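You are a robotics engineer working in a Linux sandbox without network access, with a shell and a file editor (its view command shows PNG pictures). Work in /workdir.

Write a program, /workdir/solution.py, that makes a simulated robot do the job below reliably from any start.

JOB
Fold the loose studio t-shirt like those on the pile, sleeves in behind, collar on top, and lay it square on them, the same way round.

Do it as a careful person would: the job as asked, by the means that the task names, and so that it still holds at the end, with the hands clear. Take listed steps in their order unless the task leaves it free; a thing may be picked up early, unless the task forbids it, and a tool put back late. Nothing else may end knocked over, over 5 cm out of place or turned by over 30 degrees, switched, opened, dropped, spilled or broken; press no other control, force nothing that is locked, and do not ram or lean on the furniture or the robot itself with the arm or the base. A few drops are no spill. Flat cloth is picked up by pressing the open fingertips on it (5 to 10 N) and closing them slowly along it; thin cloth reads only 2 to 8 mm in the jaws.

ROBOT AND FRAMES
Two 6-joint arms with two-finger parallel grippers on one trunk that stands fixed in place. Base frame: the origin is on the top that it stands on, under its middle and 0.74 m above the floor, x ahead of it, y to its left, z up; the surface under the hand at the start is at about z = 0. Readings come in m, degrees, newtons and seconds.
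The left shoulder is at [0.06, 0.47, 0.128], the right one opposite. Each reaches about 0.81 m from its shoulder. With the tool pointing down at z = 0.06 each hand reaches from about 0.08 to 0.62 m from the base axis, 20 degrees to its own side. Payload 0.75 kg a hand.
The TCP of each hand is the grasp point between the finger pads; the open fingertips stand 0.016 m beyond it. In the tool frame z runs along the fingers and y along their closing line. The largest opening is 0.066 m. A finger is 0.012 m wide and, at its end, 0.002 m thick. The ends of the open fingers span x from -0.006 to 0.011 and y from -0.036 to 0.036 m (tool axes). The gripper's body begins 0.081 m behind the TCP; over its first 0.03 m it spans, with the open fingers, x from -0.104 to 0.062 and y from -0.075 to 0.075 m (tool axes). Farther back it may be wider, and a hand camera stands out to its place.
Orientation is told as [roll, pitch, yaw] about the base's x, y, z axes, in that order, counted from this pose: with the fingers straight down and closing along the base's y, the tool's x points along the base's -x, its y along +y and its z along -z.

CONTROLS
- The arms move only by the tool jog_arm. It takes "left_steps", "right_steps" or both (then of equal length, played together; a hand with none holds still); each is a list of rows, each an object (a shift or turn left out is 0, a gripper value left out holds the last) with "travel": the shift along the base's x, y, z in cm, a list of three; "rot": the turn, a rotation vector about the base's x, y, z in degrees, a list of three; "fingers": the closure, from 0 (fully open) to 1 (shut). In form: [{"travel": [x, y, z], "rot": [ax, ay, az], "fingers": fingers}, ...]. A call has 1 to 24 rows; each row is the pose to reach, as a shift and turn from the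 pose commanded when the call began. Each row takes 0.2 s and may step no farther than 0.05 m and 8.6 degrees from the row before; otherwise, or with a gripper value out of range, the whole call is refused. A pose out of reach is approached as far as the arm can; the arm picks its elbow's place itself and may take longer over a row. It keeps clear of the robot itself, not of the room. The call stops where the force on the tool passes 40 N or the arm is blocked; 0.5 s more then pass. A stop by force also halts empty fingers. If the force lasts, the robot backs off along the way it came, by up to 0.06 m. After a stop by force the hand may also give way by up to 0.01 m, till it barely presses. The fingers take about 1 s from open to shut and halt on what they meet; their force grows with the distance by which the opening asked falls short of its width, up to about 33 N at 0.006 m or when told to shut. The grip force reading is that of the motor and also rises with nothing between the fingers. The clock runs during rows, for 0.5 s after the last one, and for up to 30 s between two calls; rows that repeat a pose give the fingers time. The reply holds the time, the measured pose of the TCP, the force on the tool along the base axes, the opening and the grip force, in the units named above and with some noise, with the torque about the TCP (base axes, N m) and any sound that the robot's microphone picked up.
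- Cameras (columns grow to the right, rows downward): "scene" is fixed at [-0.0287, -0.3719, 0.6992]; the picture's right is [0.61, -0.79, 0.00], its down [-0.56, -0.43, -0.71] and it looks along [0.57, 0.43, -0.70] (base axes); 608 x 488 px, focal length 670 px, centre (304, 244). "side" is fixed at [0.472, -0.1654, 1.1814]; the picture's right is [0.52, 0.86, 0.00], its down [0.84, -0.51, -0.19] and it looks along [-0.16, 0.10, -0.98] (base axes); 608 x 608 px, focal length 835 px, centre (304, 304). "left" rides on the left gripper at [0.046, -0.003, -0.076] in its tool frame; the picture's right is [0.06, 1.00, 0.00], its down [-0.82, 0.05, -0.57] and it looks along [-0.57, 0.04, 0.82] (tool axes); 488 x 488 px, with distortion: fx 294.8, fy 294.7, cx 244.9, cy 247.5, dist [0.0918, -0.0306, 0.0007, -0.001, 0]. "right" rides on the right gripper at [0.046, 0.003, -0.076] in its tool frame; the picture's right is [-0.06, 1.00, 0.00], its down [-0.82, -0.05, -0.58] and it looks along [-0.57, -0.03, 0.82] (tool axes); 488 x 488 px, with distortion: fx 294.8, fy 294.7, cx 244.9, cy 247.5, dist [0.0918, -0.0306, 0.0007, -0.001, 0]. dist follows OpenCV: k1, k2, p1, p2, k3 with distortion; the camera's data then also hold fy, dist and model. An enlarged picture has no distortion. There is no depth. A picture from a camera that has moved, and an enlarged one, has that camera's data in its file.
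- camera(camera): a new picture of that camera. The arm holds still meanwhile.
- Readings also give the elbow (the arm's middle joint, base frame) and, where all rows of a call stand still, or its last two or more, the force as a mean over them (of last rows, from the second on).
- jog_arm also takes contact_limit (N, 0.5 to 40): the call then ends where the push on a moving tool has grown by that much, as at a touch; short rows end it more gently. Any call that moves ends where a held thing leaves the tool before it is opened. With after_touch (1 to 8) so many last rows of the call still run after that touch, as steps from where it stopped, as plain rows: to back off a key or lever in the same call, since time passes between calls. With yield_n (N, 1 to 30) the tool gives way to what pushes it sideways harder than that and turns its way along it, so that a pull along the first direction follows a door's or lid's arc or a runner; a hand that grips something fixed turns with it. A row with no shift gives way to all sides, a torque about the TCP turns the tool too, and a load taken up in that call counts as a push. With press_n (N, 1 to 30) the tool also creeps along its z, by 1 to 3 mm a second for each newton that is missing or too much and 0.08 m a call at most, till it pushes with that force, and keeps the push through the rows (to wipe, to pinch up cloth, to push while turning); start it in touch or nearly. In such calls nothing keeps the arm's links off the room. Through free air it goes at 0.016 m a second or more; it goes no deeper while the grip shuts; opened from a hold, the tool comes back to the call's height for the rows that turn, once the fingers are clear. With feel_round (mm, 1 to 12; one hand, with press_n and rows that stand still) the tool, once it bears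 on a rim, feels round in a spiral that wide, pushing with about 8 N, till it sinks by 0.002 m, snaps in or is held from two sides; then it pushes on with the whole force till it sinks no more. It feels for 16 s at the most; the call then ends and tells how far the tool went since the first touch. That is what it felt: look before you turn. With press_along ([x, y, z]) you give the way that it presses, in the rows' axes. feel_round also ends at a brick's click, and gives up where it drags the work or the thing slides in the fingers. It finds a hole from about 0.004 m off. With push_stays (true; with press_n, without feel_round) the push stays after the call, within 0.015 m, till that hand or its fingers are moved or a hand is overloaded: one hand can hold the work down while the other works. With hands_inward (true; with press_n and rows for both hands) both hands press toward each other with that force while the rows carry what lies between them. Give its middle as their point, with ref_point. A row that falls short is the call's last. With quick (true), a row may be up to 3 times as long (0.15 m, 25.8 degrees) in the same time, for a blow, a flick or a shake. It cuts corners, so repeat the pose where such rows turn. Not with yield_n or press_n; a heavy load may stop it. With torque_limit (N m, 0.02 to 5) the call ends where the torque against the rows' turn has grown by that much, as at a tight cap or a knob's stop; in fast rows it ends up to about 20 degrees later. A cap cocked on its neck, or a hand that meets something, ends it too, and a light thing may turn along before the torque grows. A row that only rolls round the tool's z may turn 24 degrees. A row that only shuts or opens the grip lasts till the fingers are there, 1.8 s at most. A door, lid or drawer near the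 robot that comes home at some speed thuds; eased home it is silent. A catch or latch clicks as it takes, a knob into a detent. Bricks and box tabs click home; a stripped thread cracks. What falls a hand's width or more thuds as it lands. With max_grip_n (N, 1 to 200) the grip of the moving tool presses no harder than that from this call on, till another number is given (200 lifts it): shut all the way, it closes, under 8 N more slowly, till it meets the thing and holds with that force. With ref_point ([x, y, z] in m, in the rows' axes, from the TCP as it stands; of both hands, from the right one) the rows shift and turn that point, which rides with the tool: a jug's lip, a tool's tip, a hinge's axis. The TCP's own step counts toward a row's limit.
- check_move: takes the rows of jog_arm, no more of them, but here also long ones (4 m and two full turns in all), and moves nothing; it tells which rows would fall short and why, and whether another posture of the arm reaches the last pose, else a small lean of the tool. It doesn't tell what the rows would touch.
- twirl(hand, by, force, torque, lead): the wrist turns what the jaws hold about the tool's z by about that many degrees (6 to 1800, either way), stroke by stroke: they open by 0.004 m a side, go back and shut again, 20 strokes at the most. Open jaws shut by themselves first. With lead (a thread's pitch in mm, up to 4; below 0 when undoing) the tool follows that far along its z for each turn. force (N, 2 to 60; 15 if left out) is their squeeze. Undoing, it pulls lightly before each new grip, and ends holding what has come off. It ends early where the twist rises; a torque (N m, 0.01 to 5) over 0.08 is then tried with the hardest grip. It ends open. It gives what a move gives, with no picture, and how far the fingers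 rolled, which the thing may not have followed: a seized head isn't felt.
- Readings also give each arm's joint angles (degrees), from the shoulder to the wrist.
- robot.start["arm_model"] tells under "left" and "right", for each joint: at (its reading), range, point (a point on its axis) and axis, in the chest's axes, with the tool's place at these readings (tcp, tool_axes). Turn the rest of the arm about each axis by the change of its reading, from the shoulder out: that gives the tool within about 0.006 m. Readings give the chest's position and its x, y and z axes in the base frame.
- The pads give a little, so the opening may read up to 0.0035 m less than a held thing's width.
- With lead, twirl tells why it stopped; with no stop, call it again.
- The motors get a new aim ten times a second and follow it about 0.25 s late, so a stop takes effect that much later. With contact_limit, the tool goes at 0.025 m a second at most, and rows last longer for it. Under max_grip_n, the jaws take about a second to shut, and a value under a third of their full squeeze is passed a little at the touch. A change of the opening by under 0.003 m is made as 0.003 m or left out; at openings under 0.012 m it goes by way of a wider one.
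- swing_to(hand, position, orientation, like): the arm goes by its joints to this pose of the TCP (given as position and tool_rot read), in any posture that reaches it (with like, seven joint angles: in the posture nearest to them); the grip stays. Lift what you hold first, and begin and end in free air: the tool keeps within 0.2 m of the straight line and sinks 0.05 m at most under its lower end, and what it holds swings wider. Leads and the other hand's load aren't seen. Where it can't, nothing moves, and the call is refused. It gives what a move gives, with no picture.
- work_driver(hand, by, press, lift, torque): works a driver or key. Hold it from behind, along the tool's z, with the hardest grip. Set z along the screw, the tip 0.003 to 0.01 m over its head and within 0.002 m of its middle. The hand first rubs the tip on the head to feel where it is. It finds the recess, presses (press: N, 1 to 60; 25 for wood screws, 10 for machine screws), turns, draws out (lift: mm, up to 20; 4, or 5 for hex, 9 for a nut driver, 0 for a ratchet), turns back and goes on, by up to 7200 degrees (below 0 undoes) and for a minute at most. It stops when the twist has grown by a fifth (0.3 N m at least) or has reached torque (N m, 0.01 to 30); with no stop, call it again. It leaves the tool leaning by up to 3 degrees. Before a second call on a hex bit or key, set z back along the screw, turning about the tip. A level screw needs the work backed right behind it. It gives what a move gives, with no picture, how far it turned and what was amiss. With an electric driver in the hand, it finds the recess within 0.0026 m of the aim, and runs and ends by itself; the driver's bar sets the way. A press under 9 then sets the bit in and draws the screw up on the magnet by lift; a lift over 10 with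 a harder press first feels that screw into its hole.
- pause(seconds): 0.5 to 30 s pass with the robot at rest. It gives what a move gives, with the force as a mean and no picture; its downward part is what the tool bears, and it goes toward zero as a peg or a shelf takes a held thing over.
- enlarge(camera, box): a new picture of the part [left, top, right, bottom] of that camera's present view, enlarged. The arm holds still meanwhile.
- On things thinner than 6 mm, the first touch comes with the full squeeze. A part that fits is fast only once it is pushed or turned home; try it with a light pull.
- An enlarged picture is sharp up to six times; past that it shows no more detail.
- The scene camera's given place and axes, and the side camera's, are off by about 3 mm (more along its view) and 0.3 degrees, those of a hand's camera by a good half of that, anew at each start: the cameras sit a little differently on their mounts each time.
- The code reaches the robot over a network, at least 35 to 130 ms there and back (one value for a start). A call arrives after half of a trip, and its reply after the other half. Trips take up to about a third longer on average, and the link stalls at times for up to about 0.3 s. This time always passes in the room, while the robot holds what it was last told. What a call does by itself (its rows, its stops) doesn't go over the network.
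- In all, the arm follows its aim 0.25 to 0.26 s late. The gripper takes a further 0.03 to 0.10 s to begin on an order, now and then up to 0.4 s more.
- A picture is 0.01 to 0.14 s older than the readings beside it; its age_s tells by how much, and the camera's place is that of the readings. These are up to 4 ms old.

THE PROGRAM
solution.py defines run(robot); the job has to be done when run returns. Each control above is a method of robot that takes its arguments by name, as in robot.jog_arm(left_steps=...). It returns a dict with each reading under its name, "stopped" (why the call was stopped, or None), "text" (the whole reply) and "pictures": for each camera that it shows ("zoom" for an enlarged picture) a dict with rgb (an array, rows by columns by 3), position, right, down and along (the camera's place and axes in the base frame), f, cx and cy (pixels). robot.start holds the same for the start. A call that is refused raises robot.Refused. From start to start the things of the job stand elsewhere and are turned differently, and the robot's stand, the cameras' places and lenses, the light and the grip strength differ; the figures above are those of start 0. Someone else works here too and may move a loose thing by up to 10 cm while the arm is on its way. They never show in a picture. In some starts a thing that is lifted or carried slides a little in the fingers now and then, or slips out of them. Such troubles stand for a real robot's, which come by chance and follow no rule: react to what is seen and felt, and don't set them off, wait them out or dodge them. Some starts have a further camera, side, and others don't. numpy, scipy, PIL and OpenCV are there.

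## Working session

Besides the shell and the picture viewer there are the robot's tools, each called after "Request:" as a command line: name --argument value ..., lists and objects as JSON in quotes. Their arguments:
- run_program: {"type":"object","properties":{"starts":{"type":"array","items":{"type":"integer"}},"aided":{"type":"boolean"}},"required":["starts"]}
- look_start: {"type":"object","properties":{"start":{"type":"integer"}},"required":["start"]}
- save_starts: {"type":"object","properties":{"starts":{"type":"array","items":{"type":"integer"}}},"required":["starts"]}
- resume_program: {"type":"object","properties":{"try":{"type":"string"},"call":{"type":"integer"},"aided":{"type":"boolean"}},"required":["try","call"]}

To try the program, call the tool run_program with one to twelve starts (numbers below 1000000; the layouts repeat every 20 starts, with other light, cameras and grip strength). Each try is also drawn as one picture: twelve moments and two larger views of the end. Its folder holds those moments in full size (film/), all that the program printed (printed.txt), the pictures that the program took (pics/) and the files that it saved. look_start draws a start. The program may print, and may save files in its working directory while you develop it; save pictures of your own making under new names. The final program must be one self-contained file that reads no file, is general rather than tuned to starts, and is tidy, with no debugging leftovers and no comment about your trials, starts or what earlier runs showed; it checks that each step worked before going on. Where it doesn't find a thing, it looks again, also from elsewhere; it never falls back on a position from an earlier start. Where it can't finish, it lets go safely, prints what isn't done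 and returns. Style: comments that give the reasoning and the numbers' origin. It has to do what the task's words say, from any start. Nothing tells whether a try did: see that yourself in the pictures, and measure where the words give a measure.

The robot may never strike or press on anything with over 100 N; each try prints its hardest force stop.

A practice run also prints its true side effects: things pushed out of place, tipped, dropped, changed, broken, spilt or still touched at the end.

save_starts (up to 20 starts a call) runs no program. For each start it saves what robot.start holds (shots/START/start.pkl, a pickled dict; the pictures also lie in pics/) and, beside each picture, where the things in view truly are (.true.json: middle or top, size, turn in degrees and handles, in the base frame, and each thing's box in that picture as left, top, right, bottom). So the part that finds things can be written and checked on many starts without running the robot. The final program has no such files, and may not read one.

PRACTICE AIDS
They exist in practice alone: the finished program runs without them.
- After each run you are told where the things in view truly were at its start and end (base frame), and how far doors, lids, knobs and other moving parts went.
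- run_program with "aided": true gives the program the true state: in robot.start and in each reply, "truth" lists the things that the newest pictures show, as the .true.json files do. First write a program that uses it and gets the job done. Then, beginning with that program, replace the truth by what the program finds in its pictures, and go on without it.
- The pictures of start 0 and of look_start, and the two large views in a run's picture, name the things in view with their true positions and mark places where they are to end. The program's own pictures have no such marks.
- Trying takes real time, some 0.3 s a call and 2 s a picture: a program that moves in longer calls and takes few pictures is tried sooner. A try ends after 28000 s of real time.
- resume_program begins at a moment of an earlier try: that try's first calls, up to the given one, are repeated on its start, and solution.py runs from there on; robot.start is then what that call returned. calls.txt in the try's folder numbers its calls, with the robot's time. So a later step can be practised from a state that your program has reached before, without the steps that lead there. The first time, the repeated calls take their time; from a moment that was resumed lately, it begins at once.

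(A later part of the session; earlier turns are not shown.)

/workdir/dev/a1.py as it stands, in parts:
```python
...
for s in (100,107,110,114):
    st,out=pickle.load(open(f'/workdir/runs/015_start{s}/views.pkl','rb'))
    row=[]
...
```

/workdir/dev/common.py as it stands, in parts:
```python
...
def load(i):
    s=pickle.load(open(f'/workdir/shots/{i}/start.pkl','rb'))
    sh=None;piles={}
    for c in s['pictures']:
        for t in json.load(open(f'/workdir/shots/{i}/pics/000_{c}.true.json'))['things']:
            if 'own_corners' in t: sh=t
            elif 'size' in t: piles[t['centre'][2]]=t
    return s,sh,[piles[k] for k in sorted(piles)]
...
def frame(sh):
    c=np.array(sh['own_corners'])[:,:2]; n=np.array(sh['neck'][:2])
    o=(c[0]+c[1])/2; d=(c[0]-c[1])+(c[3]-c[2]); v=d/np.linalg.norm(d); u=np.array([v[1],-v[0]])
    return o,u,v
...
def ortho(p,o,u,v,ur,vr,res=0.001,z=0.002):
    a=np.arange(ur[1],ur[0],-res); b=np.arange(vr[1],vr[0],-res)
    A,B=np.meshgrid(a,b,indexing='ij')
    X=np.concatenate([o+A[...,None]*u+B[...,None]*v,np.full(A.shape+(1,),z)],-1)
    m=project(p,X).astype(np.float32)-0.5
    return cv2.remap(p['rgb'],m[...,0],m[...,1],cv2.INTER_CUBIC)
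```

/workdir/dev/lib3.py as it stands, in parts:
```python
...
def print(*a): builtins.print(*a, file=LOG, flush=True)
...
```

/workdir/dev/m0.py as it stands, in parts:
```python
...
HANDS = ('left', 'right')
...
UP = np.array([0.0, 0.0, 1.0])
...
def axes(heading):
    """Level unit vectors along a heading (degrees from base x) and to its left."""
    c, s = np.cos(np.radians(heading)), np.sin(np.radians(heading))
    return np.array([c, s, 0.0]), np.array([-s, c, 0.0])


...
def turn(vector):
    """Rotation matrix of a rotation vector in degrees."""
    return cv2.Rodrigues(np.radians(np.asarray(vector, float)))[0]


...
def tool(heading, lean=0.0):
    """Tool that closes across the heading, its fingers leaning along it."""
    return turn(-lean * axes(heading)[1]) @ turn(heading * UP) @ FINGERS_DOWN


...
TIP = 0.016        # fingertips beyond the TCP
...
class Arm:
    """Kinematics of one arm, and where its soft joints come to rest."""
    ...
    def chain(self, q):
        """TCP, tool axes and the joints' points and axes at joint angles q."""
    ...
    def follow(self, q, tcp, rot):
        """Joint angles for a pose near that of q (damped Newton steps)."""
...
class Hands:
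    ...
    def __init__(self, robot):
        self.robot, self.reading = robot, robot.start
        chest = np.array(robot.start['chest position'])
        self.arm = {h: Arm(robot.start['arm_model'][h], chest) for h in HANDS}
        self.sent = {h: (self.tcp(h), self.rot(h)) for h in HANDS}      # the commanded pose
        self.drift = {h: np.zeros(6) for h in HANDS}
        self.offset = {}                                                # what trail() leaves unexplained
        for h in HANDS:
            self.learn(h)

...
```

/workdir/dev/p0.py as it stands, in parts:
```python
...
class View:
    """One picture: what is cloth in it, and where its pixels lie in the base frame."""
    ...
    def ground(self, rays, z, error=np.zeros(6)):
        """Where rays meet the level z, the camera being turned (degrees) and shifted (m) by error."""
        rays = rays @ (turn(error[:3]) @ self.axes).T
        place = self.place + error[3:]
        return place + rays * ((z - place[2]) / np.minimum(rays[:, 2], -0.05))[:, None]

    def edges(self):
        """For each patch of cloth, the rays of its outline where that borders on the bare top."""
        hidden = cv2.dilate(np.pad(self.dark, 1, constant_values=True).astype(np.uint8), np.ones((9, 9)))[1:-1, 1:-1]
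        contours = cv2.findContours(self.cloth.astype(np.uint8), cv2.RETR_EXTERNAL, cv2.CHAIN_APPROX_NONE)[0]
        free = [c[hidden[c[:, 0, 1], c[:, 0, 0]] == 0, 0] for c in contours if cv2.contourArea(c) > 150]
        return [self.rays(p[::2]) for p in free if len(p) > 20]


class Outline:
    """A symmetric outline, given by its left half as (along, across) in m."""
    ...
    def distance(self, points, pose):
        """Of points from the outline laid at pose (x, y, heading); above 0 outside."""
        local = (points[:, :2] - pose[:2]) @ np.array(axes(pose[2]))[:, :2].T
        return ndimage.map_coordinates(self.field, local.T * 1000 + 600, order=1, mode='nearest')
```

```bash
cd /workdir; cat dev/p0.py; echo -----; cat dev/common.py; echo -----; cat dev/cmp.py; echo -----; cat dev/grid.py; echo ----; cat dev/fake.py; cat dev/mk.sh
```

```text
# ---------------------------------------------------------------- pictures


class View:
    """One picture: what is cloth in it, and where its pixels lie in the base frame."""

    def __init__(self, picture):
        self.rgb = picture['rgb']
        self.place = np.array(picture['position'], float)
        self.axes = np.array([picture[k] for k in ('right', 'down', 'along')], float).T
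        self.lens = np.array([[picture['f'], 0, picture['cx'] - 0.5],
                              [0, picture.get('fy', picture['f']), picture['cy'] - 0.5], [0, 0, 1]])
        self.dist = np.array(picture.get('dist', np.zeros(5)), float)
        smooth = cv2.GaussianBlur(self.rgb.astype(np.float32), (0, 0), 1.0)
        # White balance on the brightest third of the picture, which is the top and the walls.
        light = smooth.sum(2)
        white = np.median(smooth[light > np.percentile(light, 67)], axis=0)
        self.colour = smooth / white
        red, _, blue = np.moveaxis(self.colour, 2, 0)
        # Relative to that white the cloth has red 0.4 and blue 0.85; the robot stays under 0.4 in all.
        self.cloth = (blue - red > 0.16) & (blue > 1.35 * red)
        self.dark = (self.colour.max(2) < 0.42) & (blue - red < 0.1)

    def rays(self, pixels):
        """Directions of pixels, in the camera's axes."""
        flat = cv2.undistortPoints(np.asarray(pixels, np.float64).reshape(-1, 1, 2), self.lens, self.dist)[:, 0]
        return np.c_[flat, np.ones(len(flat))]

    def ground(self, rays, z, error=np.zeros(6)):
        """Where rays meet the level z, the camera being turned (degrees) and shifted (m) by error."""
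        rays = rays @ (turn(error[:3]) @ self.axes).T
        place = self.place + error[3:]
        return place + rays * ((z - place[2]) / np.minimum(rays[:, 2], -0.05))[:, None]

    def edges(self):
        """For each patch of cloth, the rays of its outline where that borders on the bare top."""
        hidden = cv2.dilate(np.pad(self.dark, 1, constant_values=True).astype(np.uint8), np.ones((9, 9)))[1:-1, 1:-1]
        contours = cv2.findContours(self.cloth.astype(np.uint8), cv2.RETR_EXTERNAL, cv2.CHAIN_APPROX_NONE)[0]
        free = [c[hidden[c[:, 0, 1], c[:, 0, 0]] == 0, 0] for c in contours if cv2.contourArea(c) > 150]
        return [self.rays(p[::2]) for p in free if len(p) > 20]


class Outline:
    """A symmetric outline, given by its left half as (along, across) in m."""

    def __init__(self, half):
        self.corners = np.vstack([half, (np.array(half) * [1, -1])[::-1]])
        mask = np.zeros((1200, 1200), np.uint8)
        cv2.fillPoly(mask, [np.round((self.corners[:, ::-1] * 1000 + 600) * 16).astype(np.int32)], 1, shift=4)
        self.field = np.where(mask, 1 - ndimage.distance_transform_edt(mask), ndimage.distance_transform_edt(1 - mask)) / 1000

    def distance(self, points, pose):
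        """Of points from the outline laid at pose (x, y, heading); above 0 outside."""
        local = (points[:, :2] - pose[:2]) @ np.array(axes(pose[2]))[:, :2].T
        return ndimage.map_coordinates(self.field, local.T * 1000 + 600, order=1, mode='nearest')
-----
import pickle,json,cv2,numpy as np,glob,os
np.set_printoptions(precision=4, suppress=True, linewidth=200)
def load(i):
    s=pickle.load(open(f'/workdir/shots/{i}/start.pkl','rb'))
    sh=None;piles={}
    for c in s['pictures']:
        for t in json.load(open(f'/workdir/shots/{i}/pics/000_{c}.true.json'))['things']:
            if 'own_corners' in t: sh=t
            elif 'size' in t: piles[t['centre'][2]]=t
    return s,sh,[piles[k] for k in sorted(piles)]
def loadpic(f):
    p=json.load(open(f[:-4]+'.json'))
    p={k:(np.array(v) if isinstance(v,list) else v) for k,v in p.items()}
    p['rgb']=cv2.imread(f)[:,:,::-1].copy(); return p
def frame(sh):
    c=np.array(sh['own_corners'])[:,:2]; n=np.array(sh['neck'][:2])
    o=(c[0]+c[1])/2; d=(c[0]-c[1])+(c[3]-c[2]); v=d/np.linalg.norm(d); u=np.array([v[1],-v[0]])
    return o,u,v
def project(p,X):
    R=np.array([p['right'],p['down'],p['along']]); Y=(X-p['position'])@R.T
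    x,y=Y[...,0]/Y[...,2],Y[...,1]/Y[...,2]
    if 'dist' in p:
        k1,k2,p1,p2,k3=p['dist']; r2=np.minimum(x*x+y*y,2.2); g=1+k1*r2+k2*r2*r2+k3*r2**3
        x,y=x*g+2*p1*x*y+p2*(r2+2*x*x),y*g+p1*(r2+2*y*y)+2*p2*x*y
    out=np.stack([x*p['f']+p['cx'],y*p.get('fy',p['f'])+p['cy']],-1)
    out[Y[...,2]<=0.01]=-1000
    return out
def ortho(p,o,u,v,ur,vr,res=0.001,z=0.002):
    a=np.arange(ur[1],ur[0],-res); b=np.arange(vr[1],vr[0],-res)
    A,B=np.meshgrid(a,b,indexing='ij')
    X=np.concatenate([o+A[...,None]*u+B[...,None]*v,np.full(A.shape+(1,),z)],-1)
    m=project(p,X).astype(np.float32)-0.5
    return cv2.remap(p['rgb'],m[...,0],m[...,1],cv2.INTER_CUBIC)
-----
# cmp.py RUN starts half cam:k:where ... ; rows = specs, columns = starts ; where = x,y,z or P (pile)
from common import *
import sys
pre=sys.argv[1]; starts=sys.argv[2].split(','); half=float(sys.argv[3]); per=6
blocks=[]
for b0 in range(0,len(starts),per):
  for sp in sys.argv[4:]:
    cam,k,where=sp.split(':'); row=[]
    for s in starts[b0:b0+per]:
        n=300; im=np.zeros((n,n,3),np.uint8)
        try:
            fs=[f for f in sorted(glob.glob(f'/workdir/runs/{pre}_start{s}/pics/*_{cam}.png')) if not os.path.basename(f).startswith('000')]
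            p=loadpic(fs[int(k)]); yaw=0
            if where=='P':
                pl=load(int(s)%20)[2][-1]; c=np.array(pl['centre'][:2]); z=0.055; yaw=(pl['yaw']+180)%180-90
            elif where!='R': c=np.array([float(x) for x in where.split(',')]); z=c[2]; c=c[:2]
            if where=='R': im=cv2.resize(p['rgb'][:,:,::-1],(n,n),interpolation=cv2.INTER_AREA)
            else:
                t=np.radians(yaw); u=np.array([np.cos(t),np.sin(t)]); v=np.array([-u[1],u[0]])
                im=ortho(p,c,u,v,(-half,half),(-half,half),2*half/n,z)[:n,:n,::-1].copy()
            im=np.clip(im*(190/np.percentile(im,90)),0,255).astype(np.uint8)
            var=open(f'/workdir/runs/{pre}_start{s}/printed.txt').readline().strip()
            cv2.putText(im,s+' '+var[-8:],(4,16),0,0.5,(0,0,255),1)
        except IndexError: pass
        row.append(im)
    while len(row)<per: row.append(row[0]*0)
    blocks.append(np.hstack(row))
cv2.imwrite('/workdir/view/m.png',np.vstack(blocks))
-----
# grid.py runprefix size cols gain pattern-index specs: cam:k (k-th picture of that camera after the start; negative from the end)
import sys,glob,cv2,numpy as np,os
pre=sys.argv[1]; size=int(sys.argv[2]); starts=sys.argv[3].split(','); specs=sys.argv[4:]
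rows=[]
for s in starts:
    run=f'/workdir/runs/{pre}_start{s}'; row=[]
    for sp in specs:
        cam,k=sp.split(':'); fs=[f for f in sorted(glob.glob(f'{run}/pics/*_{cam}.png')) if not os.path.basename(f).startswith('000')]
        c=np.zeros((size,size,3),np.uint8)
        try:
            im=cv2.imread(fs[int(k)]); h,w=im.shape[:2]; q=size/max(h,w)
            im=cv2.resize(im,(int(w*q),int(h*q)),interpolation=cv2.INTER_AREA); im=np.clip(im*1.3,0,255).astype(np.uint8); c[:im.shape[0],:im.shape[1]]=im
            cv2.putText(c,s+' '+os.path.basename(fs[int(k)])[:-4],(4,14),0,0.45,(0,0,255),1)
        except IndexError: pass
        row.append(c)
    rows.append(np.hstack(row))
cv2.imwrite('/workdir/view/m.png',np.vstack(rows))
----
# smoke test with an ideal kinematic robot
import sys, json, numpy as np, os, importlib.util
sys.path.insert(0,'/workdir/dev'); from common import load
os.makedirs('/tmp/fk',exist_ok=True); os.chdir('/tmp/fk')
spec=importlib.util.spec_from_file_location('sol','/workdir/solution.py'); S=importlib.util.module_from_spec(spec); spec.loader.exec_module(S)
from scipy.spatial.transform import Rotation
class Fake:
    class Refused(Exception): pass
    def __init__(s,i):
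        st,sh,pl=load(i); st['truth']=[sh]+pl; s.start=st; s.r=dict(st); s.r['text']=''; s.r['stopped']=None
        b=S.Hands(s); s.arm=b.arm; s.cmd=dict(b.sent); s.q={h:b.angles(h) for h in S.HANDS}
    def jog_arm(s,left_steps=None,right_steps=None,**kw):
        s.r=dict(s.r)
        for h,rows in (('left',left_steps),('right',right_steps)):
            if not rows: continue
            assert len(rows)<=24
            p0,r0=s.cmd[h]; lp,lr=p0,r0
            for w in rows:
                p=p0+np.array(w['travel'])/100; r=S.turn(w['rot'])@r0
                assert np.linalg.norm(p-lp)<=0.05 and np.linalg.norm(S.turn_between(lr,r))<=8.6
                lp,lr=p,r; q0=s.q[h]; s.q[h]=q=s.arm[h].follow(s.q[h],p,r)
                if abs(q-q0).max()>22 or abs(q[5])>168 or abs(q[3])>168 or abs(q[4])<10 or q[1]<-15: print('joint',h,round(s.r['clock']),p.round(3),q.round())
                if np.linalg.norm(s.arm[h].chain(s.q[h])[0]-p)>0.003: print('far',h,p)
            s.cmd[h]=(p,r); s.r[h+'_position']=p; s.r[h+'_tool_rot']=Rotation.from_matrix(r@S.FINGERS_DOWN).as_euler('xyz',degrees=True)
            a=np.array(s.r[h+'_joint angles'],float); a[s.arm[h].joints]=s.q[h]; s.r[h+'_joint angles']=a
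            n=len(rows)
        s.r['clock']+=0.2*n+0.5
        return s.r
    def camera(s,camera): return s.r
for i in sys.argv[1:]:
    f=Fake(int(i)); S.run(f); print(f.r['clock'])
#!/bin/bash
cd /workdir/dev; cat "$@" > /workdir/solution.py; python3 -m py_compile /workdir/solution.py && echo built; date
```

```bash
cd /workdir/dev; cat > h1.py <<'E'
import pickle,sys,glob
exec(open('m0.py').read()); exec(open('p0.py').read())
from common import *
HALF=[(0,0),(0,0.150),(0.230,0.151),(0.232,0.155),(0.218,0.187),(0.299,0.238),(0.313,0.2215),(0.354,0.1445),(0.387,0.0635),(0.399,0.050),(0.391,0.0395),(0.385,0.0145),(0.385,0)]
SH=Outline(HALF)
def shirt_truth(tr): return [t for t in tr if 'own_corners' in t][0]
def pose_of(T):
    o,u,v=frame(T); return np.array([o[0],o[1],np.degrees(np.arctan2(u[1],u[0]))])
for s in (100,103,105,107,109,110,112,114,118,126):
    st,views=pickle.load(open(f'/workdir/runs/015_start{s}/views.pkl','rb'))
    pose=pose_of(shirt_truth(st['truth']))
    print('start',s)
    for w in views:
        if w['cam']=='scene': continue
        V=View(w['pic']); E=V.edges()
        E=[e for e in E if np.median(np.abs(SH.distance(V.ground(e,0.002),pose)))<0.045]
        if not E: print(w['cam'],'none'); continue
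        rays=np.vstack(E)
        sig=np.array([3,3,3,0.005,0.005,0.005])
        def res(x):
            d=SH.distance(V.ground(rays,0.002,x*sig),pose)/0.002/np.sqrt(len(rays)/60)
            return np.r_[d,x]
        r=optimize.least_squares(res,np.zeros(6),loss='soft_l1',diff_step=None,x_scale=1,jac='3-point')
        x=r.x*sig; d=SH.distance(V.ground(rays,0.002,x),pose)
        c=np.array([[0,0,1.]]); sh=(V.ground(c,0,x)-V.ground(c,0))[0]
        print('  %5s n=%4d rot base'%(w['cam'],len(rays)),np.round(x[:3],1),'tool',np.round(w['rot'].T@x[:3],1),'t',np.round(x[3:]*1000,0),'rms %.1f'%(1000*np.sqrt(np.mean(np.minimum(d*d,1e-4)))),'shift',np.round(sh[:2]*1000),'q',np.round(w['q']),'drift',np.round(w['drift']))
E
python3 h1.py 2>&1 | head -70
```

```text
start 100
  right n= 294 rot base [ 0.4 -1.5 -1.6] tool [ 1.2 -1.2  1.4] t [-3.  0.  1.] rms 0.7 shift [24.  3.] q [ 55.  -7.  72.   1. 106.   0.] drift [ 1. -1. -1.  1.  1. -1.]
  right n= 212 rot base [ 0.2 -1.5 -1.2] tool [ 1.2 -1.   1.1] t [-2.  1.  2.] rms 0.7 shift [17.  3.] q [ 57.   8.  66.   1. 102.   0.] drift [ 1.  1. -1.  1. -1.  0.]
  right n= 274 rot base [ 0.4 -1.5 -1.4] tool [ 1.2 -1.2  1.2] t [-3.  1.  2.] rms 0.7 shift [24.  7.] q [ 56.  -6.  70.   1. 107.   0.] drift [-1. -1.  1.  1.  1.  1.]
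  right n= 324 rot base [ 0.  -1.3 -1.1] tool [ 1.  -1.1  0.9] t [-1. -1.  2.] rms 0.7 shift [23. -1.] q [ 39.  -6.  68.   1. 109.  -0.] drift [-1.  0. -1.  1.  1. -1.]
  right n= 207 rot base [ 35.7 -27.3  20. ] tool [  5.5 -43.2 -22.8] t [ 170.   91. -407.] rms 4.7 shift [26. 42.] q [ 66.  10.  51.   1. 105.  -0.] drift [ 1.  1. -1.  1.  0. -1.]
  right n= 329 rot base [-0.7 -1.1 -1. ] tool [-0.6 -1.2  0.9] t [ 1.  3. -3.] rms 0.7 shift [ 5. -2.] q [ 32.  27.  55.  14. 100.  84.] drift [-1.  1. -1.  1. -1.  1.]
  right n= 292 rot base [ 0.3 -1.5 -1.6] tool [ 1.2 -1.1  1.4] t [-2.  0.  2.] rms 0.7 shift [24.  4.] q [ 54.  -7.  72.   1. 106.  -0.] drift [ 1. -1.  1. -1.  1. -1.]
   left n= 352 rot base [-2.4  2.1  1.4] tool [ 2.5 -1.2 -2.1] t [-2.  6.  3.] rms 1.2 shift [  0. -19.] q [62.  8. 59.  2. 98. -1.] drift [ 1.  1. -1. -1.  1.  1.]
   left n= 364 rot base [-2.5  1.9  1.5] tool [ 2.6 -1.4 -1.9] t [-2.  4.  3.] rms 1.2 shift [ -0. -18.] q [62. 18. 54.  1. 99. -0.] drift [-1.  1. -1. -1.  0.  1.]
   left n= 231 rot base [-2.9  1.4  1. ] tool [ 2.7 -1.6 -1.2] t [-1.  7. -0.] rms 1.6 shift [ -1. -20.] q [ 55.  -6.  68.   1. 114.  -0.] drift [-1. -1.  1. -1.  1. -1.]
   left n= 130 rot base [-1.9  1.2  1. ] tool [-0.2 -2.2 -1.1] t [-0.  1.  2.] rms 0.5 shift [ -9. -17.] q [ 56.   3.  66. -15. 114. -85.] drift [ 1.  1.  1. -1. -1. -1.]
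   left n= 228 rot base [-2.1  2.1  2.3] tool [ 1.7 -0.9 -3.2] t [-3. -2.  4.] rms 1.4 shift [ 10. -16.] q [59. 39. 44.  2. 73. -1.] drift [ 1.  1. -1. -1. -1.  1.]
   left n= 349 rot base [-2.5  2.   1.2] tool [ 2.5 -1.4 -1.8] t [-2.  4.  4.] rms 1.2 shift [  0. -25.] q [ 63.   9.  55.   1. 102.  -0.] drift [ 1. -1. -1. -1.  1.  1.]
start 103
  right n= 343 rot base [0.2 1.7 1.1] tool [-1.7  0.8 -0.9] t [-5. -4.  7.] rms 0.9 shift [-24.   4.] q [ 55.  -6.  71.   1. 107.   0.] drift [ 1. -1. -1.  1.  1. -1.]
  right n= 288 rot base [0.3 2.  0.7] tool [-1.9  0.9 -0.5] t [-2. -4.  8.] rms 2.6 shift [-17.   2.] q [ 57.   9.  66.   1. 101.  -0.] drift [ 1.  1. -1.  1. -1. -0.]
  right n= 336 rot base [0.3 1.7 1.2] tool [-1.8  0.7 -1. ] t [-4. -4.  7.] rms 0.9 shift [-24.   5.] q [ 55.  -7.  70.   1. 107.  -0.] drift [-1. -1.  1.  1.  1. -1.]
  right n= 345 rot base [0.6 1.8 1.4] tool [-1.9  0.9 -1.1] t [-3. -4.  8.] rms 1.0 shift [-23.   9.] q [ 45.   3.  57.   1. 110.   0.] drift [-1.  1. -1.  1.  1.  0.]
  right n= 182 rot base [-0.3  1.   1. ] tool [-1.   0.7 -0.8] t [-8. -2.  2.] rms 0.8 shift [-25.  -5.] q [ 66.  11.  50.   1. 105.   0.] drift [ 1.  1. -1.  1. -1. -1.]
  right n= 274 rot base [0.8 2.2 0.4] tool [-2.1  1.  -0.4] t [ 1. -3.  6.] rms 0.8 shift [-10.   3.] q [45. 27. 54.  1. 99. -1.] drift [-1.  1. -1. -1.  1.  1.]
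  right n= 341 rot base [0.3 1.7 1.2] tool [-1.8  0.7 -0.9] t [-5. -4.  7.] rms 0.9 shift [-24.   5.] q [ 55.  -6.  71.   1. 107.  -0.] drift [ 1. -1. -0. -1.  1.  1.]
   left n= 411 rot base [ 0.3 -0.5 -1. ] tool [-0.3  0.1  1.1] t [3. 1. 0.] rms 1.0 shift [-1.  0.] q [63.  8. 58.  2. 99. -1.] drift [ 1.  1. -1. -1.  1.  1.]
   left n= 422 rot base [ 0.3 -0.4 -1. ] tool [-0.3  0.1  1.1] t [ 4.  0. -1.] rms 1.0 shift [ 1. -0.] q [62. 18. 53.  1. 99. -1.] drift [-1.  1. -1. -1. -1.  1.]
   left n= 255 rot base [ 0.2 -0.3 -1. ] tool [-0.3 -0.   1. ] t [3. 4. 0.] rms 1.3 shift [1. 1.] q [ 55.  -6.  68.   1. 114.   0.] drift [-1. -1.  1. -1.  1. -1.]
   left n= 181 rot base [ 1.   0.1 -1.4] tool [0.4 0.7 1.5] t [ 7. -3.  1.] rms 1.2 shift [4. 7.] q [ 57.   3.  67. -15. 114. -84.] drift [ 1.  1.  1. -1. -1. -1.]
   left n= 190 rot base [ 1.1 -1.2 -0.1] tool [-1.4  0.3  0.6] t [-2. -8. -2.] rms 1.2 shift [0. 0.] q [57. 31. 55.  1. 75. -1.] drift [ 1.  1. -1. -0. -1.  1.]
   left n= 407 rot base [ 0.2 -0.5 -1. ] tool [-0.3 -0.   1.1] t [ 3.  1. -1.] rms 1.0 shift [-0. -1.] q [ 63.  10.  54.   1. 103.  -1.] drift [ 1. -1. -1.  0.  1.  0.]
start 105
  right n= 348 rot base [-1.1  0.2 -7.2] tool [1.6 1.  7.1] t [-3.  4.  2.] rms 0.9 shift [ 31. -42.] q [ 55.  -7.  72.   1. 106.   0.] drift [ 1. -1. -1.  1.  1. -1.]
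  right n= 340 rot base [-1.4 -0.1 -7. ] tool [1.4 1.1 6.9] t [-1.  3.  3.] rms 1.1 shift [ 27. -32.] q [ 57.   8.  66.   1. 101.  -0.] drift [ 1.  1. -1.  1. -1. -1.]
  right n= 348 rot base [-1.   0.4 -7.1] tool [1.5 0.9 6.9] t [-3.  3.  3.] rms 0.9 shift [ 32. -41.] q [ 55.  -7.  71.   1. 106.  -1.] drift [-1. -1.  1.  1.  1. -1.]
  right n= 336 rot base [-0.7  0.8 -7.1] tool [1.2 1.  7. ] t [-0.  3.  3.] rms 0.9 shift [ 26. -47.] q [ 47.   3.  57.   1. 110.  -0.] drift [-1.  1. -1.  1.  1.  0.]
  right n= 192 rot base [-1.   0.8 -7.2] tool [1.5 1.1 7.1] t [-4.  3.  2.] rms 0.7 shift [ 40. -43.] q [ 66.  11.  49.   1. 106.   0.] drift [ 1.  1. -1.  1. -1. -1.]
  right n= 267 rot base [-1.6  0.2 -6.8] tool [1.  1.2 6.9] t [3. 3. 2.] rms 0.8 shift [ 17. -24.] q [ 47.  29.  51.   1. 100.  -0.] drift [-1.  1. -1. -1.  1.  1.]
  right n= 347 rot base [-1.1  0.3 -7.2] tool [1.5 1.  7. ] t [-3.  4.  2.] rms 0.9 shift [ 32. -43.] q [ 55.  -7.  70.   1. 107.  -0.] drift [ 1. -1.  1. -1.  1.  1.]
   left n= 450 rot base [ 0.4 -1.5 -4.5] tool [-0.3 -0.2  4.8] t [4. 2. 2.] rms 1.0 shift [-18. -16.] q [62.  8. 58.  2. 99. -1.] drift [ 1.  1. -1. -1.  1.  1.]
   left n= 439 rot base [ 0.4 -1.  -4.6] tool [-0.3 -0.1  4.7] t [5. 2. 1.] rms 1.6 shift [-14. -11.] q [62. 18. 53.  1. 99. -0.] drift [-1.  1. -1. -1. -1.  1.]
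   left n= 288 rot base [ 0.1 -0.8 -4.7] tool [-0.3 -0.3  4.7] t [2. 6. 3.] rms 1.4 shift [-14. -14.] q [ 55.  -6.  68.   1. 114.  -0.] drift [-1. -1.  1. -1.  1. -1.]
   left n= 203 rot base [ 5.4  4.6 -5.5] tool [5.5 0.6 7. ] t [ 37. -35.  12.] rms 2.4 shift [-11.  15.] q [ 57.   3.  67. -15. 113. -84.] drift [ 1.  1.  1. -1. -1. -1.]
   left n= 196 rot base [ 1.6 -2.5 -3.4] tool [-1.7  0.1  4.1] t [-4. -7. -0.] rms 1.3 shift [-10. -10.] q [56. 26. 62.  2. 72. -1.] drift [ 1.  1. -1. -0. -1.  1.]
   left n= 445 rot base [ 0.3 -1.4 -4.6] tool [-0.3 -0.2  4.8] t [3. 2. 1.] rms 1.0 shift [-18. -16.] q [ 63.  10.  55.   1. 102.  -0.] drift [ 1. -1. -1. -0.  1.  1.]
start 107
  right n= 250 rot base [-2.1 -3.5  3.4] tool [ 3.5 -0.3 -4. ] t [2. 2. 1.] rms 0.7 shift [11.  5.] q [ 55.  -7.  72.   1. 106.   0.] drift [ 1. -1. -1.  1.  1. -1.]
  right n= 221 rot base [-1.9 -2.9  3.9] tool [ 3.1  0.1 -4.2] t [5. 2. 4.] rms 1.8 shift [9. 5.] q [ 57.   9.  64.   1. 102.   0.] drift [ 1.  1. -1.  0. -1. -0.]
  right n= 242 rot base [-2.  -3.6  3.4] tool [ 3.5 -0.4 -4. ] t [1. 2. 1.] rms 0.8 shift [11.  6.] q [ 55.  -6.  70.   1. 107.  -0.] drift [-1. -1.  1.  0.  1. -0.]
  right n= 301 rot base [-2.4 -2.9  3.6] tool [ 2.8 -1.7 -4.1] t [ 1. -1.  2.] rms 0.7 shift [30. 13.] q [ 49. -11.  72.  -4. 110.  23.] drift [-1. -1.  1. -1.  1.  1.]
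  right n= 162 rot base [-1.3 -4.2  2.8] tool [ 3.4 -0.4 -3.9] t [ 2.  4. -2.] rms 0.7 shift [11.  9.] q [ 67.  10.  51.   1. 104.   0.] drift [ 1.  1. -1.  1.  0. -1.]
  right n= 318 rot base [-1.7 -1.5  4.3] tool [ 2.6 -1.7 -3.8] t [ 4.  3. -1.] rms 0.8 shift [15.  2.] q [ 33.  30.  49.  10. 112.  42.] drift [-1.  1. -1.  1.  1.  1.]
  right n= 246 rot base [-2.  -3.5  3.4] tool [ 3.4 -0.3 -4. ] t [1. 2. 1.] rms 0.8 shift [11.  6.] q [ 55.  -7.  72.   1. 106.  -0.] drift [ 1. -1.  1. -1.  0. -1.]
   left n= 344 rot base [-5.6  2.1  0.3] tool [ 4.2 -4.1 -1.5] t [-8.  4.  5.] rms 1.3 shift [  6. -90.] q [ 63.   9.  54.   0. 102.   0.] drift [ 1.  1. -1. -1.  1.  1.]
   left n= 349 rot base [-5.8  2.2  0.9] tool [ 4.3 -4.1 -1.8] t [-7.  2.  3.] rms 1.3 shift [  2. -64.] q [62. 17. 55. -0. 97. -0.] drift [-1.  1.  0. -1. -1.  1.]
left none
   left n= 144 rot base [-4.7  1.9 -0.6] tool [-2.1 -4.7  0.1] t [ 0. -2.  0.] rms 0.5 shift [-20. -41.] q [ 56.   2.  67. -14. 112. -84.] drift [ 1.  1.  1. -1. -1. -1.]
   left n= 261 rot base [-5.3  2.1  2.6] tool [ 2.4 -3.7 -4.5] t [-9. -7.  7.] rms 1.4 shift [ 49. -93.] q [62. 33. 59.  0. 58. -1.] drift [ 1.  1. -1. -1. -1.  1.]
   left n= 341 rot base [-5.7  2.1  0.3] tool [ 4.2 -4.2 -1.4] t [-8.  4.  4.] rms 1.3 shift [  3. -84.] q [ 64.   9.  55.  -0. 101.   0.] drift [ 1. -1. -1. -1.  1.  1.]
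start 109
  right n= 300 rot base [-1.4  0.1  1.5] tool [ 0.4  1.2 -1.5] t [-1. -5.  2.] rms 0.8 shift [-14. -14.] q [ 55.  -7.  72.   1. 106.   0.] drift [ 1. -1. -1.  1.  1. -1.]
  right n= 215 rot base [-1.3  0.   1.4] tool [ 0.5  1.1 -1.5] t [-1. -5.  0.] rms 0.7 shift [-10. -12.] q [ 57.   9.  65.   1. 102.  -0.] drift [ 1.  1. -1.  1. -1. -0.]
  right n= 291 rot base [-1.4  0.2  1.5] tool [ 0.4  1.2 -1.6] t [-0. -4.  2.] rms 0.8 shift [-15. -13.] q [ 55.  -7.  71.   1. 106.  -0.] drift [-1. -1.  1.  1.  1. -0.]
  right n= 350 rot base [-1.1  0.6  1.6] tool [ 0.2  1.2 -1.7] t [-0. -4.  3.] rms 0.9 shift [-17.  -7.] q [ 41.  -6.  68.   1. 108.  -0.] drift [-1.  1. -1.  1.  1. -1.]
  right n= 186 rot base [-1.6 -0.3  1.4] tool [ 0.6  1.3 -1.5] t [ 0. -4. -1.] rms 0.7 shift [-14. -23.] q [ 66.  11.  49.   1. 105.  -0.] drift [ 1.  1. -1.  1. -0. -1.]
  right n= 290 rot base [-0.6  0.9  2.2] tool [ 1.5  0.2 -1.9] t [ 2. -2. -0.] rms 0.7 shift [ 1. -3.] q [ 34.  28.  52.  14. 101.  85.] drift [-1.  1. -1.  1. -1.  1.]
  right n= 298 rot base [-1.4  0.1  1.4] tool [ 0.4  1.2 -1.5] t [-1. -5.  2.] rms 0.8 shift [-14. -14.] q [ 55.  -7.  72.   1. 106.   0.] drift [ 1. -1.  1. -1.  1. -1.]
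   left n= 382 rot base [ 0.1 -1.8 -1.6] tool [-1.1 -0.7  1.9] t [-1. -1.  2.] rms 1.3 shift [  5. -16.] q [63.  8. 59.  2. 99. -0.] drift [ 1.  1. -1. -1.  1.  1.]
   left n= 387 rot base [ 0.1 -1.7 -1.6] tool [-1.3 -0.7  1.9] t [-1. -2.  1.] rms 1.2 shift [  3. -12.] q [62. 18. 53.  1. 99. -0.] drift [-1.  1. -1. -1.  0.  1.]
   left n= 238 rot base [-0.1 -1.5 -1.4] tool [-1.1 -0.9  1.6] t [-0.  3.  1.] rms 1.7 shift [ 8. -9.] q [ 55.  -6.  68.   1. 114.  -1.] drift [-1. -1.  1. -1.  1. -1.]
   left n= 152 rot base [ 0.5 -1.2 -2.1] tool [-1.   1.2  1.9] t [ 1. -2.  1.] rms 0.6 shift [6. 6.] q [ 57.   3.  67. -15. 113. -84.] drift [ 1.  1.  1. -1. -1. -1.]
   left n= 192 rot base [ 1.3 -2.1 -1. ] tool [-1.9  0.1  1.9] t [ -5. -11.   3.] rms 1.4 shift [  1. -14.] q [59. 33. 54.  2. 68. -1.] drift [ 1.  1. -1. -1. -1.  1.]
   left n= 376 rot base [ 0.  -1.8 -1.5] tool [-1.2 -0.7  1.9] t [-1. -1.  2.] rms 1.2 shift [  5. -16.] q [ 63.  10.  54.   1. 102.  -0.] drift [ 1. -1. -1. -1.  1.  1.]
```

```bash
cd /workdir/dev; cat > h2.py <<'E'
import pickle,sys,glob
exec(open('m0.py').read()); exec(open('p0.py').read())
from common import *
HALF=[(0,0),(0,0.150),(0.230,0.151),(0.232,0.155),(0.218,0.187),(0.299,0.238),(0.313,0.2215),(0.354,0.1445),(0.387,0.0635),(0.399,0.050),(0.391,0.0395),(0.385,0.0145),(0.385,0)]
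SH=Outline(HALF)
def shirt_truth(tr): return [t for t in tr if 'own_corners' in t][0]
def pose_of(T):
    o,u,v=frame(T); return np.array([o[0],o[1],np.degrees(np.arctan2(u[1],u[0]))])
def err6(arm,w,V,x):
    p0,r0,_,_=arm.chain(w['q']); p1,r1,_,_=arm.chain(w['q']+x[:6])
    D=r1@r0.T; place=p1+D@(V.place-p0)+r1@x[9:12]
    R=turn(r1@x[6:9])@D
    return np.r_[Rotation.from_matrix(R).as_rotvec(degrees=True),place-V.place]
sig=np.r_[[2]*6,[0.2]*3,[0.002]*3]
for s in (100,103,105,107,109,110,112,114,118,126):
    st,views=pickle.load(open(f'/workdir/runs/015_start{s}/views.pkl','rb'))
    pose=pose_of(shirt_truth(st['truth']))
    for h in HANDS:
        arm=Arm(st['arm_model'][h],np.array(st['chest position']))
        W=[w for w in views if w['cam']==h]; Vs=[View(w['pic']) for w in W]; Es=[V.edges() for V in Vs]
        x=np.zeros(12); use=[0,1]
        for it,lim in enumerate((0.07,0.02,0.01)):
            R=[]
            for k,(w,V,E) in enumerate(zip(W,Vs,Es)):
                E=[e for e in E if np.median(np.abs(SH.distance(V.ground(e,0.002,err6(arm,w,V,x*sig)),pose)))<lim]
                if E and (it or k in use): R.append((w,V,np.vstack(E)))
            def ds(x): return [SH.distance(V.ground(r,0.002,err6(arm,w,V,x*sig)),pose) for w,V,r in R]
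            res=lambda x: np.r_[np.concatenate([d/0.002/np.sqrt(len(d)/30) for d in ds(x)]),x]
            x=optimize.least_squares(res,x+1e-3,loss='soft_l1',diff_step=None,jac='3-point').x
        X=x*sig
        q=W[0]['q']; tgt=np.array([0.33,-0.05,0.016]); 
        qq=q
        for k in np.linspace(0,1,10): qq=arm.follow(qq,W[0]['tcp']+(tgt-W[0]['tcp'])*k,tool(0))
        p0,r0,_,_=arm.chain(qq); p1,r1,_,_=arm.chain(qq+X[:6])
        print(s,'%5s'%h,'dq',np.round(X[:6],1),'mount',np.round(X[6:9],1),np.round(X[9:]*1000),'rms',[round(1000*float(np.sqrt(np.mean(np.minimum(d*d,1e-4)))),1) for d in ds(x)],'tip',np.round(1000*(p1+TIP*r1[:,2]-p0-TIP*r0[:,2])))
E
python3 h2.py 2>&1
```

```text
100  left dq [-0.8 -0.8  1.7  2.3 -1.9  1.5] mount [ 0.4 -0.5 -0. ] [ 4.  1. -6.] rms [2.8, 1.3, 1.9, 0.6, 1.9, 1.7] tip [ 0. -2. -1.]
100 right dq [ 0.6  0.7 -1.1 -1.3 -0.2  1.4] mount [ 0.1 -0.3  0. ] [3. 0. 0.] rms [1.0, 0.8, 1.4, 1.1, 3.9, 1.3, 1.0] tip [ 3.  5. -0.]
103  left dq [ 0.1 -0.   0.  -0.6 -0.1 -1. ] mount [0.2 0.1 0. ] [-0.  1.  1.] rms [1.1, 1.1, 1.5, 1.4, 1.7, 1.1] tip [2. 0. 0.]
103 right dq [-0.9  0.  -0.4  2.1  1.2 -1.2] mount [ 0. -0. -0.] [ 3.  2. -5.] rms [1.0, 2.7, 1.0, 1.1, 0.9, 1.3, 0.9] tip [-0. -2.  2.]
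105  left dq [-0.   0.1 -0.3 -0.4 -0.  -4.9] mount [ 0.1 -0.1  0. ] [ 2. -0.  1.] rms [1.2, 1.6, 1.8, 2.4, 2.0, 1.2] tip [ 2. -0.  1.]
105 right dq [ 0.2  0.2 -0.4 -1.3  1.4  7. ] mount [0. 0. 0.] [-5. -1. -2.] rms [1.0, 1.3, 1.1, 1.3, 1.2, 1.2, 1.0] tip [ 0. -4.  0.]
107  left dq [-0.7 -2.   2.5  4.2 -3.8  1.4] mount [ 0.1 -1.1 -0. ] [ 5. -1. -1.] rms [1.5, 1.4, 2.2, 1.0, 2.1, 1.8] tip [ -4. -12.   8.]
107 right dq [ 1.1  0.2 -0.4 -3.5 -0.4 -3.9] mount [ 0.   0.1 -0. ] [-1.  1. -1.] rms [0.9, 1.8, 0.8, 0.9, 1.0, 1.0, 0.9] tip [4. 2. 1.]
109  left dq [ 0.6  0.   0.1 -1.4 -0.8 -1.5] mount [ 0.  -0.2  0. ] [ 1. -2. -1.] rms [1.5, 1.3, 2.0, 0.8, 2.1, 1.6] tip [ 0. -3. -1.]
109 right dq [-0.5  0.9 -1.4 -0.1  1.8 -2. ] mount [ 0.1 -0.1 -0. ] [ 4.  1. -1.] rms [1.0, 0.8, 0.8, 1.7, 0.7, 1.0, 1.0] tip [ 3. -3. -2.]
110  left dq [ 0.7  0.5 -0.7 -4.3  2.7 -3.4] mount [0.3 0.3 0. ] [-1.  3.  0.] rms [1.5, 1.6, 1.9, 1.1, 2.5, 1.5] tip [ 4. 11. -1.]
110 right dq [-1.4  0.7 -1.2  1.9  2.5 -0.3] mount [-0. -0. -0.] [0. 1. 0.] rms [1.1, 0.8, 0.9, 1.4, 0.8, 1.2, 1.0] tip [ 2. -6. -1.]
112  left dq [ 0.1  0.3 -0.4 -2.2  2.3  2.8] mount [-0.  -0.1 -0. ] [-1.  0.  2.] rms [1.6, 1.6, 2.2, 0.9, 2.3, 1.7] tip [ 3. 10. -1.]
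112 right dq [-0.3  0.4  0.3 -1.4  1.  -2.1] mount [-0.1 -0.  -0. ] [-2. -1. -6.] rms [0.9, 2.2, 0.8, 0.9, 0.7, 1.2, 0.8] tip [ 3. -9. -5.]
114  left dq [ 0.6  0.1 -0.2 -2.3  0.8 -2.2] mount [0.1 0.  0. ] [ 2. -1. -2.] rms [1.2, 1.1, 1.5, 1.4, 1.7, 1.2] tip [1. 3. 1.]
114 right dq [-1.1  0.2 -0.5  3.  -0.1  1.9] mount [ 0. -0.  0.] [ 4. -1. -1.] rms [1.1, 0.9, 1.3, 1.1, 1.0, 1.4, 1.0] tip [1. 3. 1.]
118  left dq [ 1.4  0.6 -0.7 -4.3 -0.1  2. ] mount [-0.1  0.1 -0. ] [ 1. -3. -2.] rms [1.3, 1.2, 1.6, 0.7, 1.8, 1.2] tip [ 3. -1. -2.]
118 right dq [-0.9 -0.4  0.2  2.3 -0.5  0.7] mount [-0.  -0.1  0. ] [ 5.  1. -2.] rms [0.9, 0.8, 1.4, 1.1, 3.5, 1.3, 0.9] tip [1. 2. 3.]
126  left dq [ 0.1 -0.2  0.3 -0.3 -1.3 -1.7] mount [ 0.1 -0.2  0. ] [ 2. -0. -3.] rms [1.1, 1.1, 1.5, 1.6, 1.6, 1.1] tip [ 2. -3.  0.]
126 right dq [ 1.2  0.4  0.1 -5.4  0.5 -1. ] mount [-0.1  0.1 -0. ] [-4. -1. -4.] rms [0.9, 0.8, 0.9, 0.8, 0.8, 1.0, 1.0] tip [ 5. -6. -3.]
```

```bash
cd /workdir/dev; cat > v1.py <<'E'
import pickle,cv2,numpy as np
rows=[]
for s in (100,107,114):
    st,views=pickle.load(open(f'/workdir/runs/015_start{s}/views.pkl','rb'))
    ims=[st['pictures']['scene']['rgb'],views[-1]['pic']['rgb'],views[12]['pic']['rgb'],views[0]['pic']['rgb']]
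    rows.append(np.hstack([cv2.resize(i,(int(i.shape[1]*380/i.shape[0]),380),interpolation=cv2.INTER_AREA) for i in ims]))
w=min(r.shape[1] for r in rows)
cv2.imwrite('/workdir/view/m.png',np.vstack([r[:,:w] for r in rows])[:,:,::-1])
E
python3 v1.py
```

```text
(no output)
```

View /workdir/view/m.png

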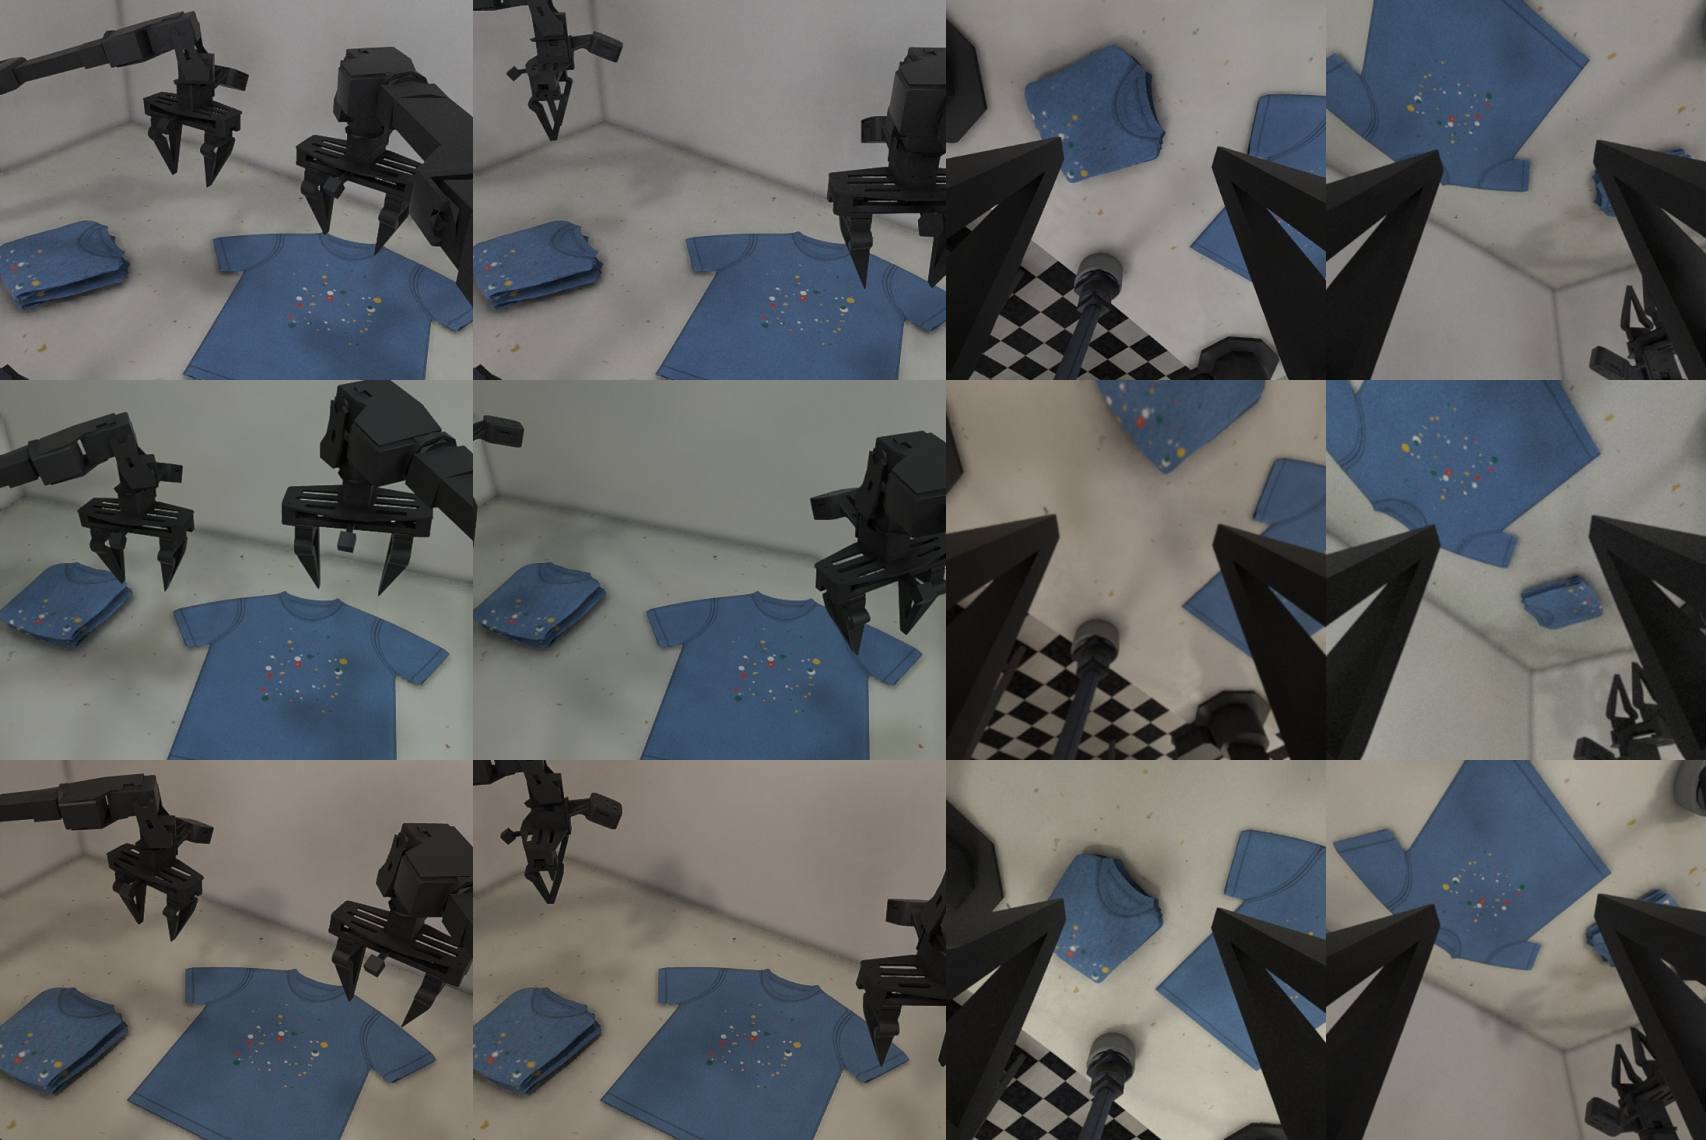

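```bash
cd /workdir/dev; cat > h3.py <<'E'
exec(open('h2.py').read().split('for s in (100')[0])
tiles=[]; prof=[]
for s in (100,103,105,109,110,112,114,118):
    st,views=pickle.load(open(f'/workdir/runs/015_start{s}/views.pkl','rb'))
    pose=pose_of(shirt_truth(st['truth'])); h='left'
    arm=Arm(st['arm_model'][h],np.array(st['chest position']))
    W=[w for w in views if w['cam']==h]; Vs=[View(w['pic']) for w in W]; Es=[V.edges() for V in Vs]
    x=np.zeros(12); use=[0,1]
    for it,lim in enumerate((0.07,0.02,0.01)):
        R=[]
        for k,(w,V,E) in enumerate(zip(W,Vs,Es)):
            E=[e for e in E if np.median(np.abs(SH.distance(V.ground(e,0.002,err6(arm,w,V,x*sig)),pose)))<lim]
            if E and (it or k in use): R.append((w,V,np.vstack(E)[::3]))
        def ds(x): return [SH.distance(V.ground(r,0.002,err6(arm,w,V,x*sig)),pose) for w,V,r in R]
        res=lambda x: np.r_[np.concatenate([d/0.002/np.sqrt(len(d)/30) for d in ds(x)]),x]
        x=optimize.least_squares(res,x+1e-3,loss='soft_l1').x
    w,V=W[3],Vs[3]; e=err6(arm,w,V,x*sig); p=dict(w['pic']); A=turn(e[:3])@V.axes
    p['position']=V.place+e[3:]; p['right'],p['down'],p['along']=A.T
    pl=sorted([t for t in w['truth'] if 'size' in t],key=lambda t:t['centre'][2]); t=pl[-1]; yaw=(t['yaw']+180)%180-90
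    u,v=axes(yaw); im=ortho(p,np.array(t['centre'][:2]),u[:2],v[:2],(-0.14,0.14),(-0.14,0.14),0.28/420,0.035)[:420,:420,::-1].copy()
    im=np.clip(im*(200/np.percentile(im,90)),0,255).astype(np.uint8)
    cv2.rectangle(im,(210-135,210-149),(210+135,210+149),(0,0,255),1)
    cv2.putText(im,'%d cam %s'%(s,np.round(100*np.array([(p['position']-t['centre'])@a for a in (u,v,UP)]))),(4,16),0,0.5,(0,0,255),1)
    tiles.append(im); print(s,[(q['size'],np.round([(np.array(q['centre'])-t['centre'])@a for a in (u,v,UP)],4),round(q['yaw']-t['yaw'],1)) for q in pl])
cv2.imwrite('/workdir/view/m.png',np.vstack([np.hstack(tiles[:4]),np.hstack(tiles[4:])]))
E
python3 h3.py
```

```text
100 [([0.18, 0.199, 0.02], array([ 0.0032, -0.0084, -0.02  ]), -3.0), ([0.18, 0.199, 0.02], array([0., 0., 0.]), 0.0)]
103 [([0.18, 0.199, 0.02], array([ 0.0036, -0.0074, -0.02  ]), -2.0), ([0.18, 0.199, 0.02], array([0., 0., 0.]), 0.0)]
105 [([0.18, 0.199, 0.02], array([ 0.0066, -0.0065, -0.02  ]), -3.0), ([0.18, 0.199, 0.02], array([0., 0., 0.]), 0.0)]
109 [([0.18, 0.199, 0.02], array([ 0.0065, -0.0056, -0.02  ]), -2.0), ([0.18, 0.199, 0.02], array([0., 0., 0.]), 0.0)]
110 [([0.18, 0.199, 0.02], array([ 0.0023, -0.0089, -0.02  ]), -3.0), ([0.18, 0.199, 0.02], array([0., 0., 0.]), 0.0)]
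112 [([0.18, 0.199, 0.02], array([ 0.0045, -0.0062, -0.02  ]), -3.0), ([0.18, 0.199, 0.02], array([0., 0., 0.]), 0.0)]
114 [([0.18, 0.199, 0.02], array([ 0.0066, -0.0065, -0.02  ]), -3.0), ([0.18, 0.199, 0.02], array([0., 0., 0.]), 0.0)]
118 [([0.18, 0.199, 0.02], array([ 0.0056, -0.0065, -0.02  ]), -2.0), ([0.18, 0.199, 0.02], array([0., 0., 0.]), 0.0)]
```

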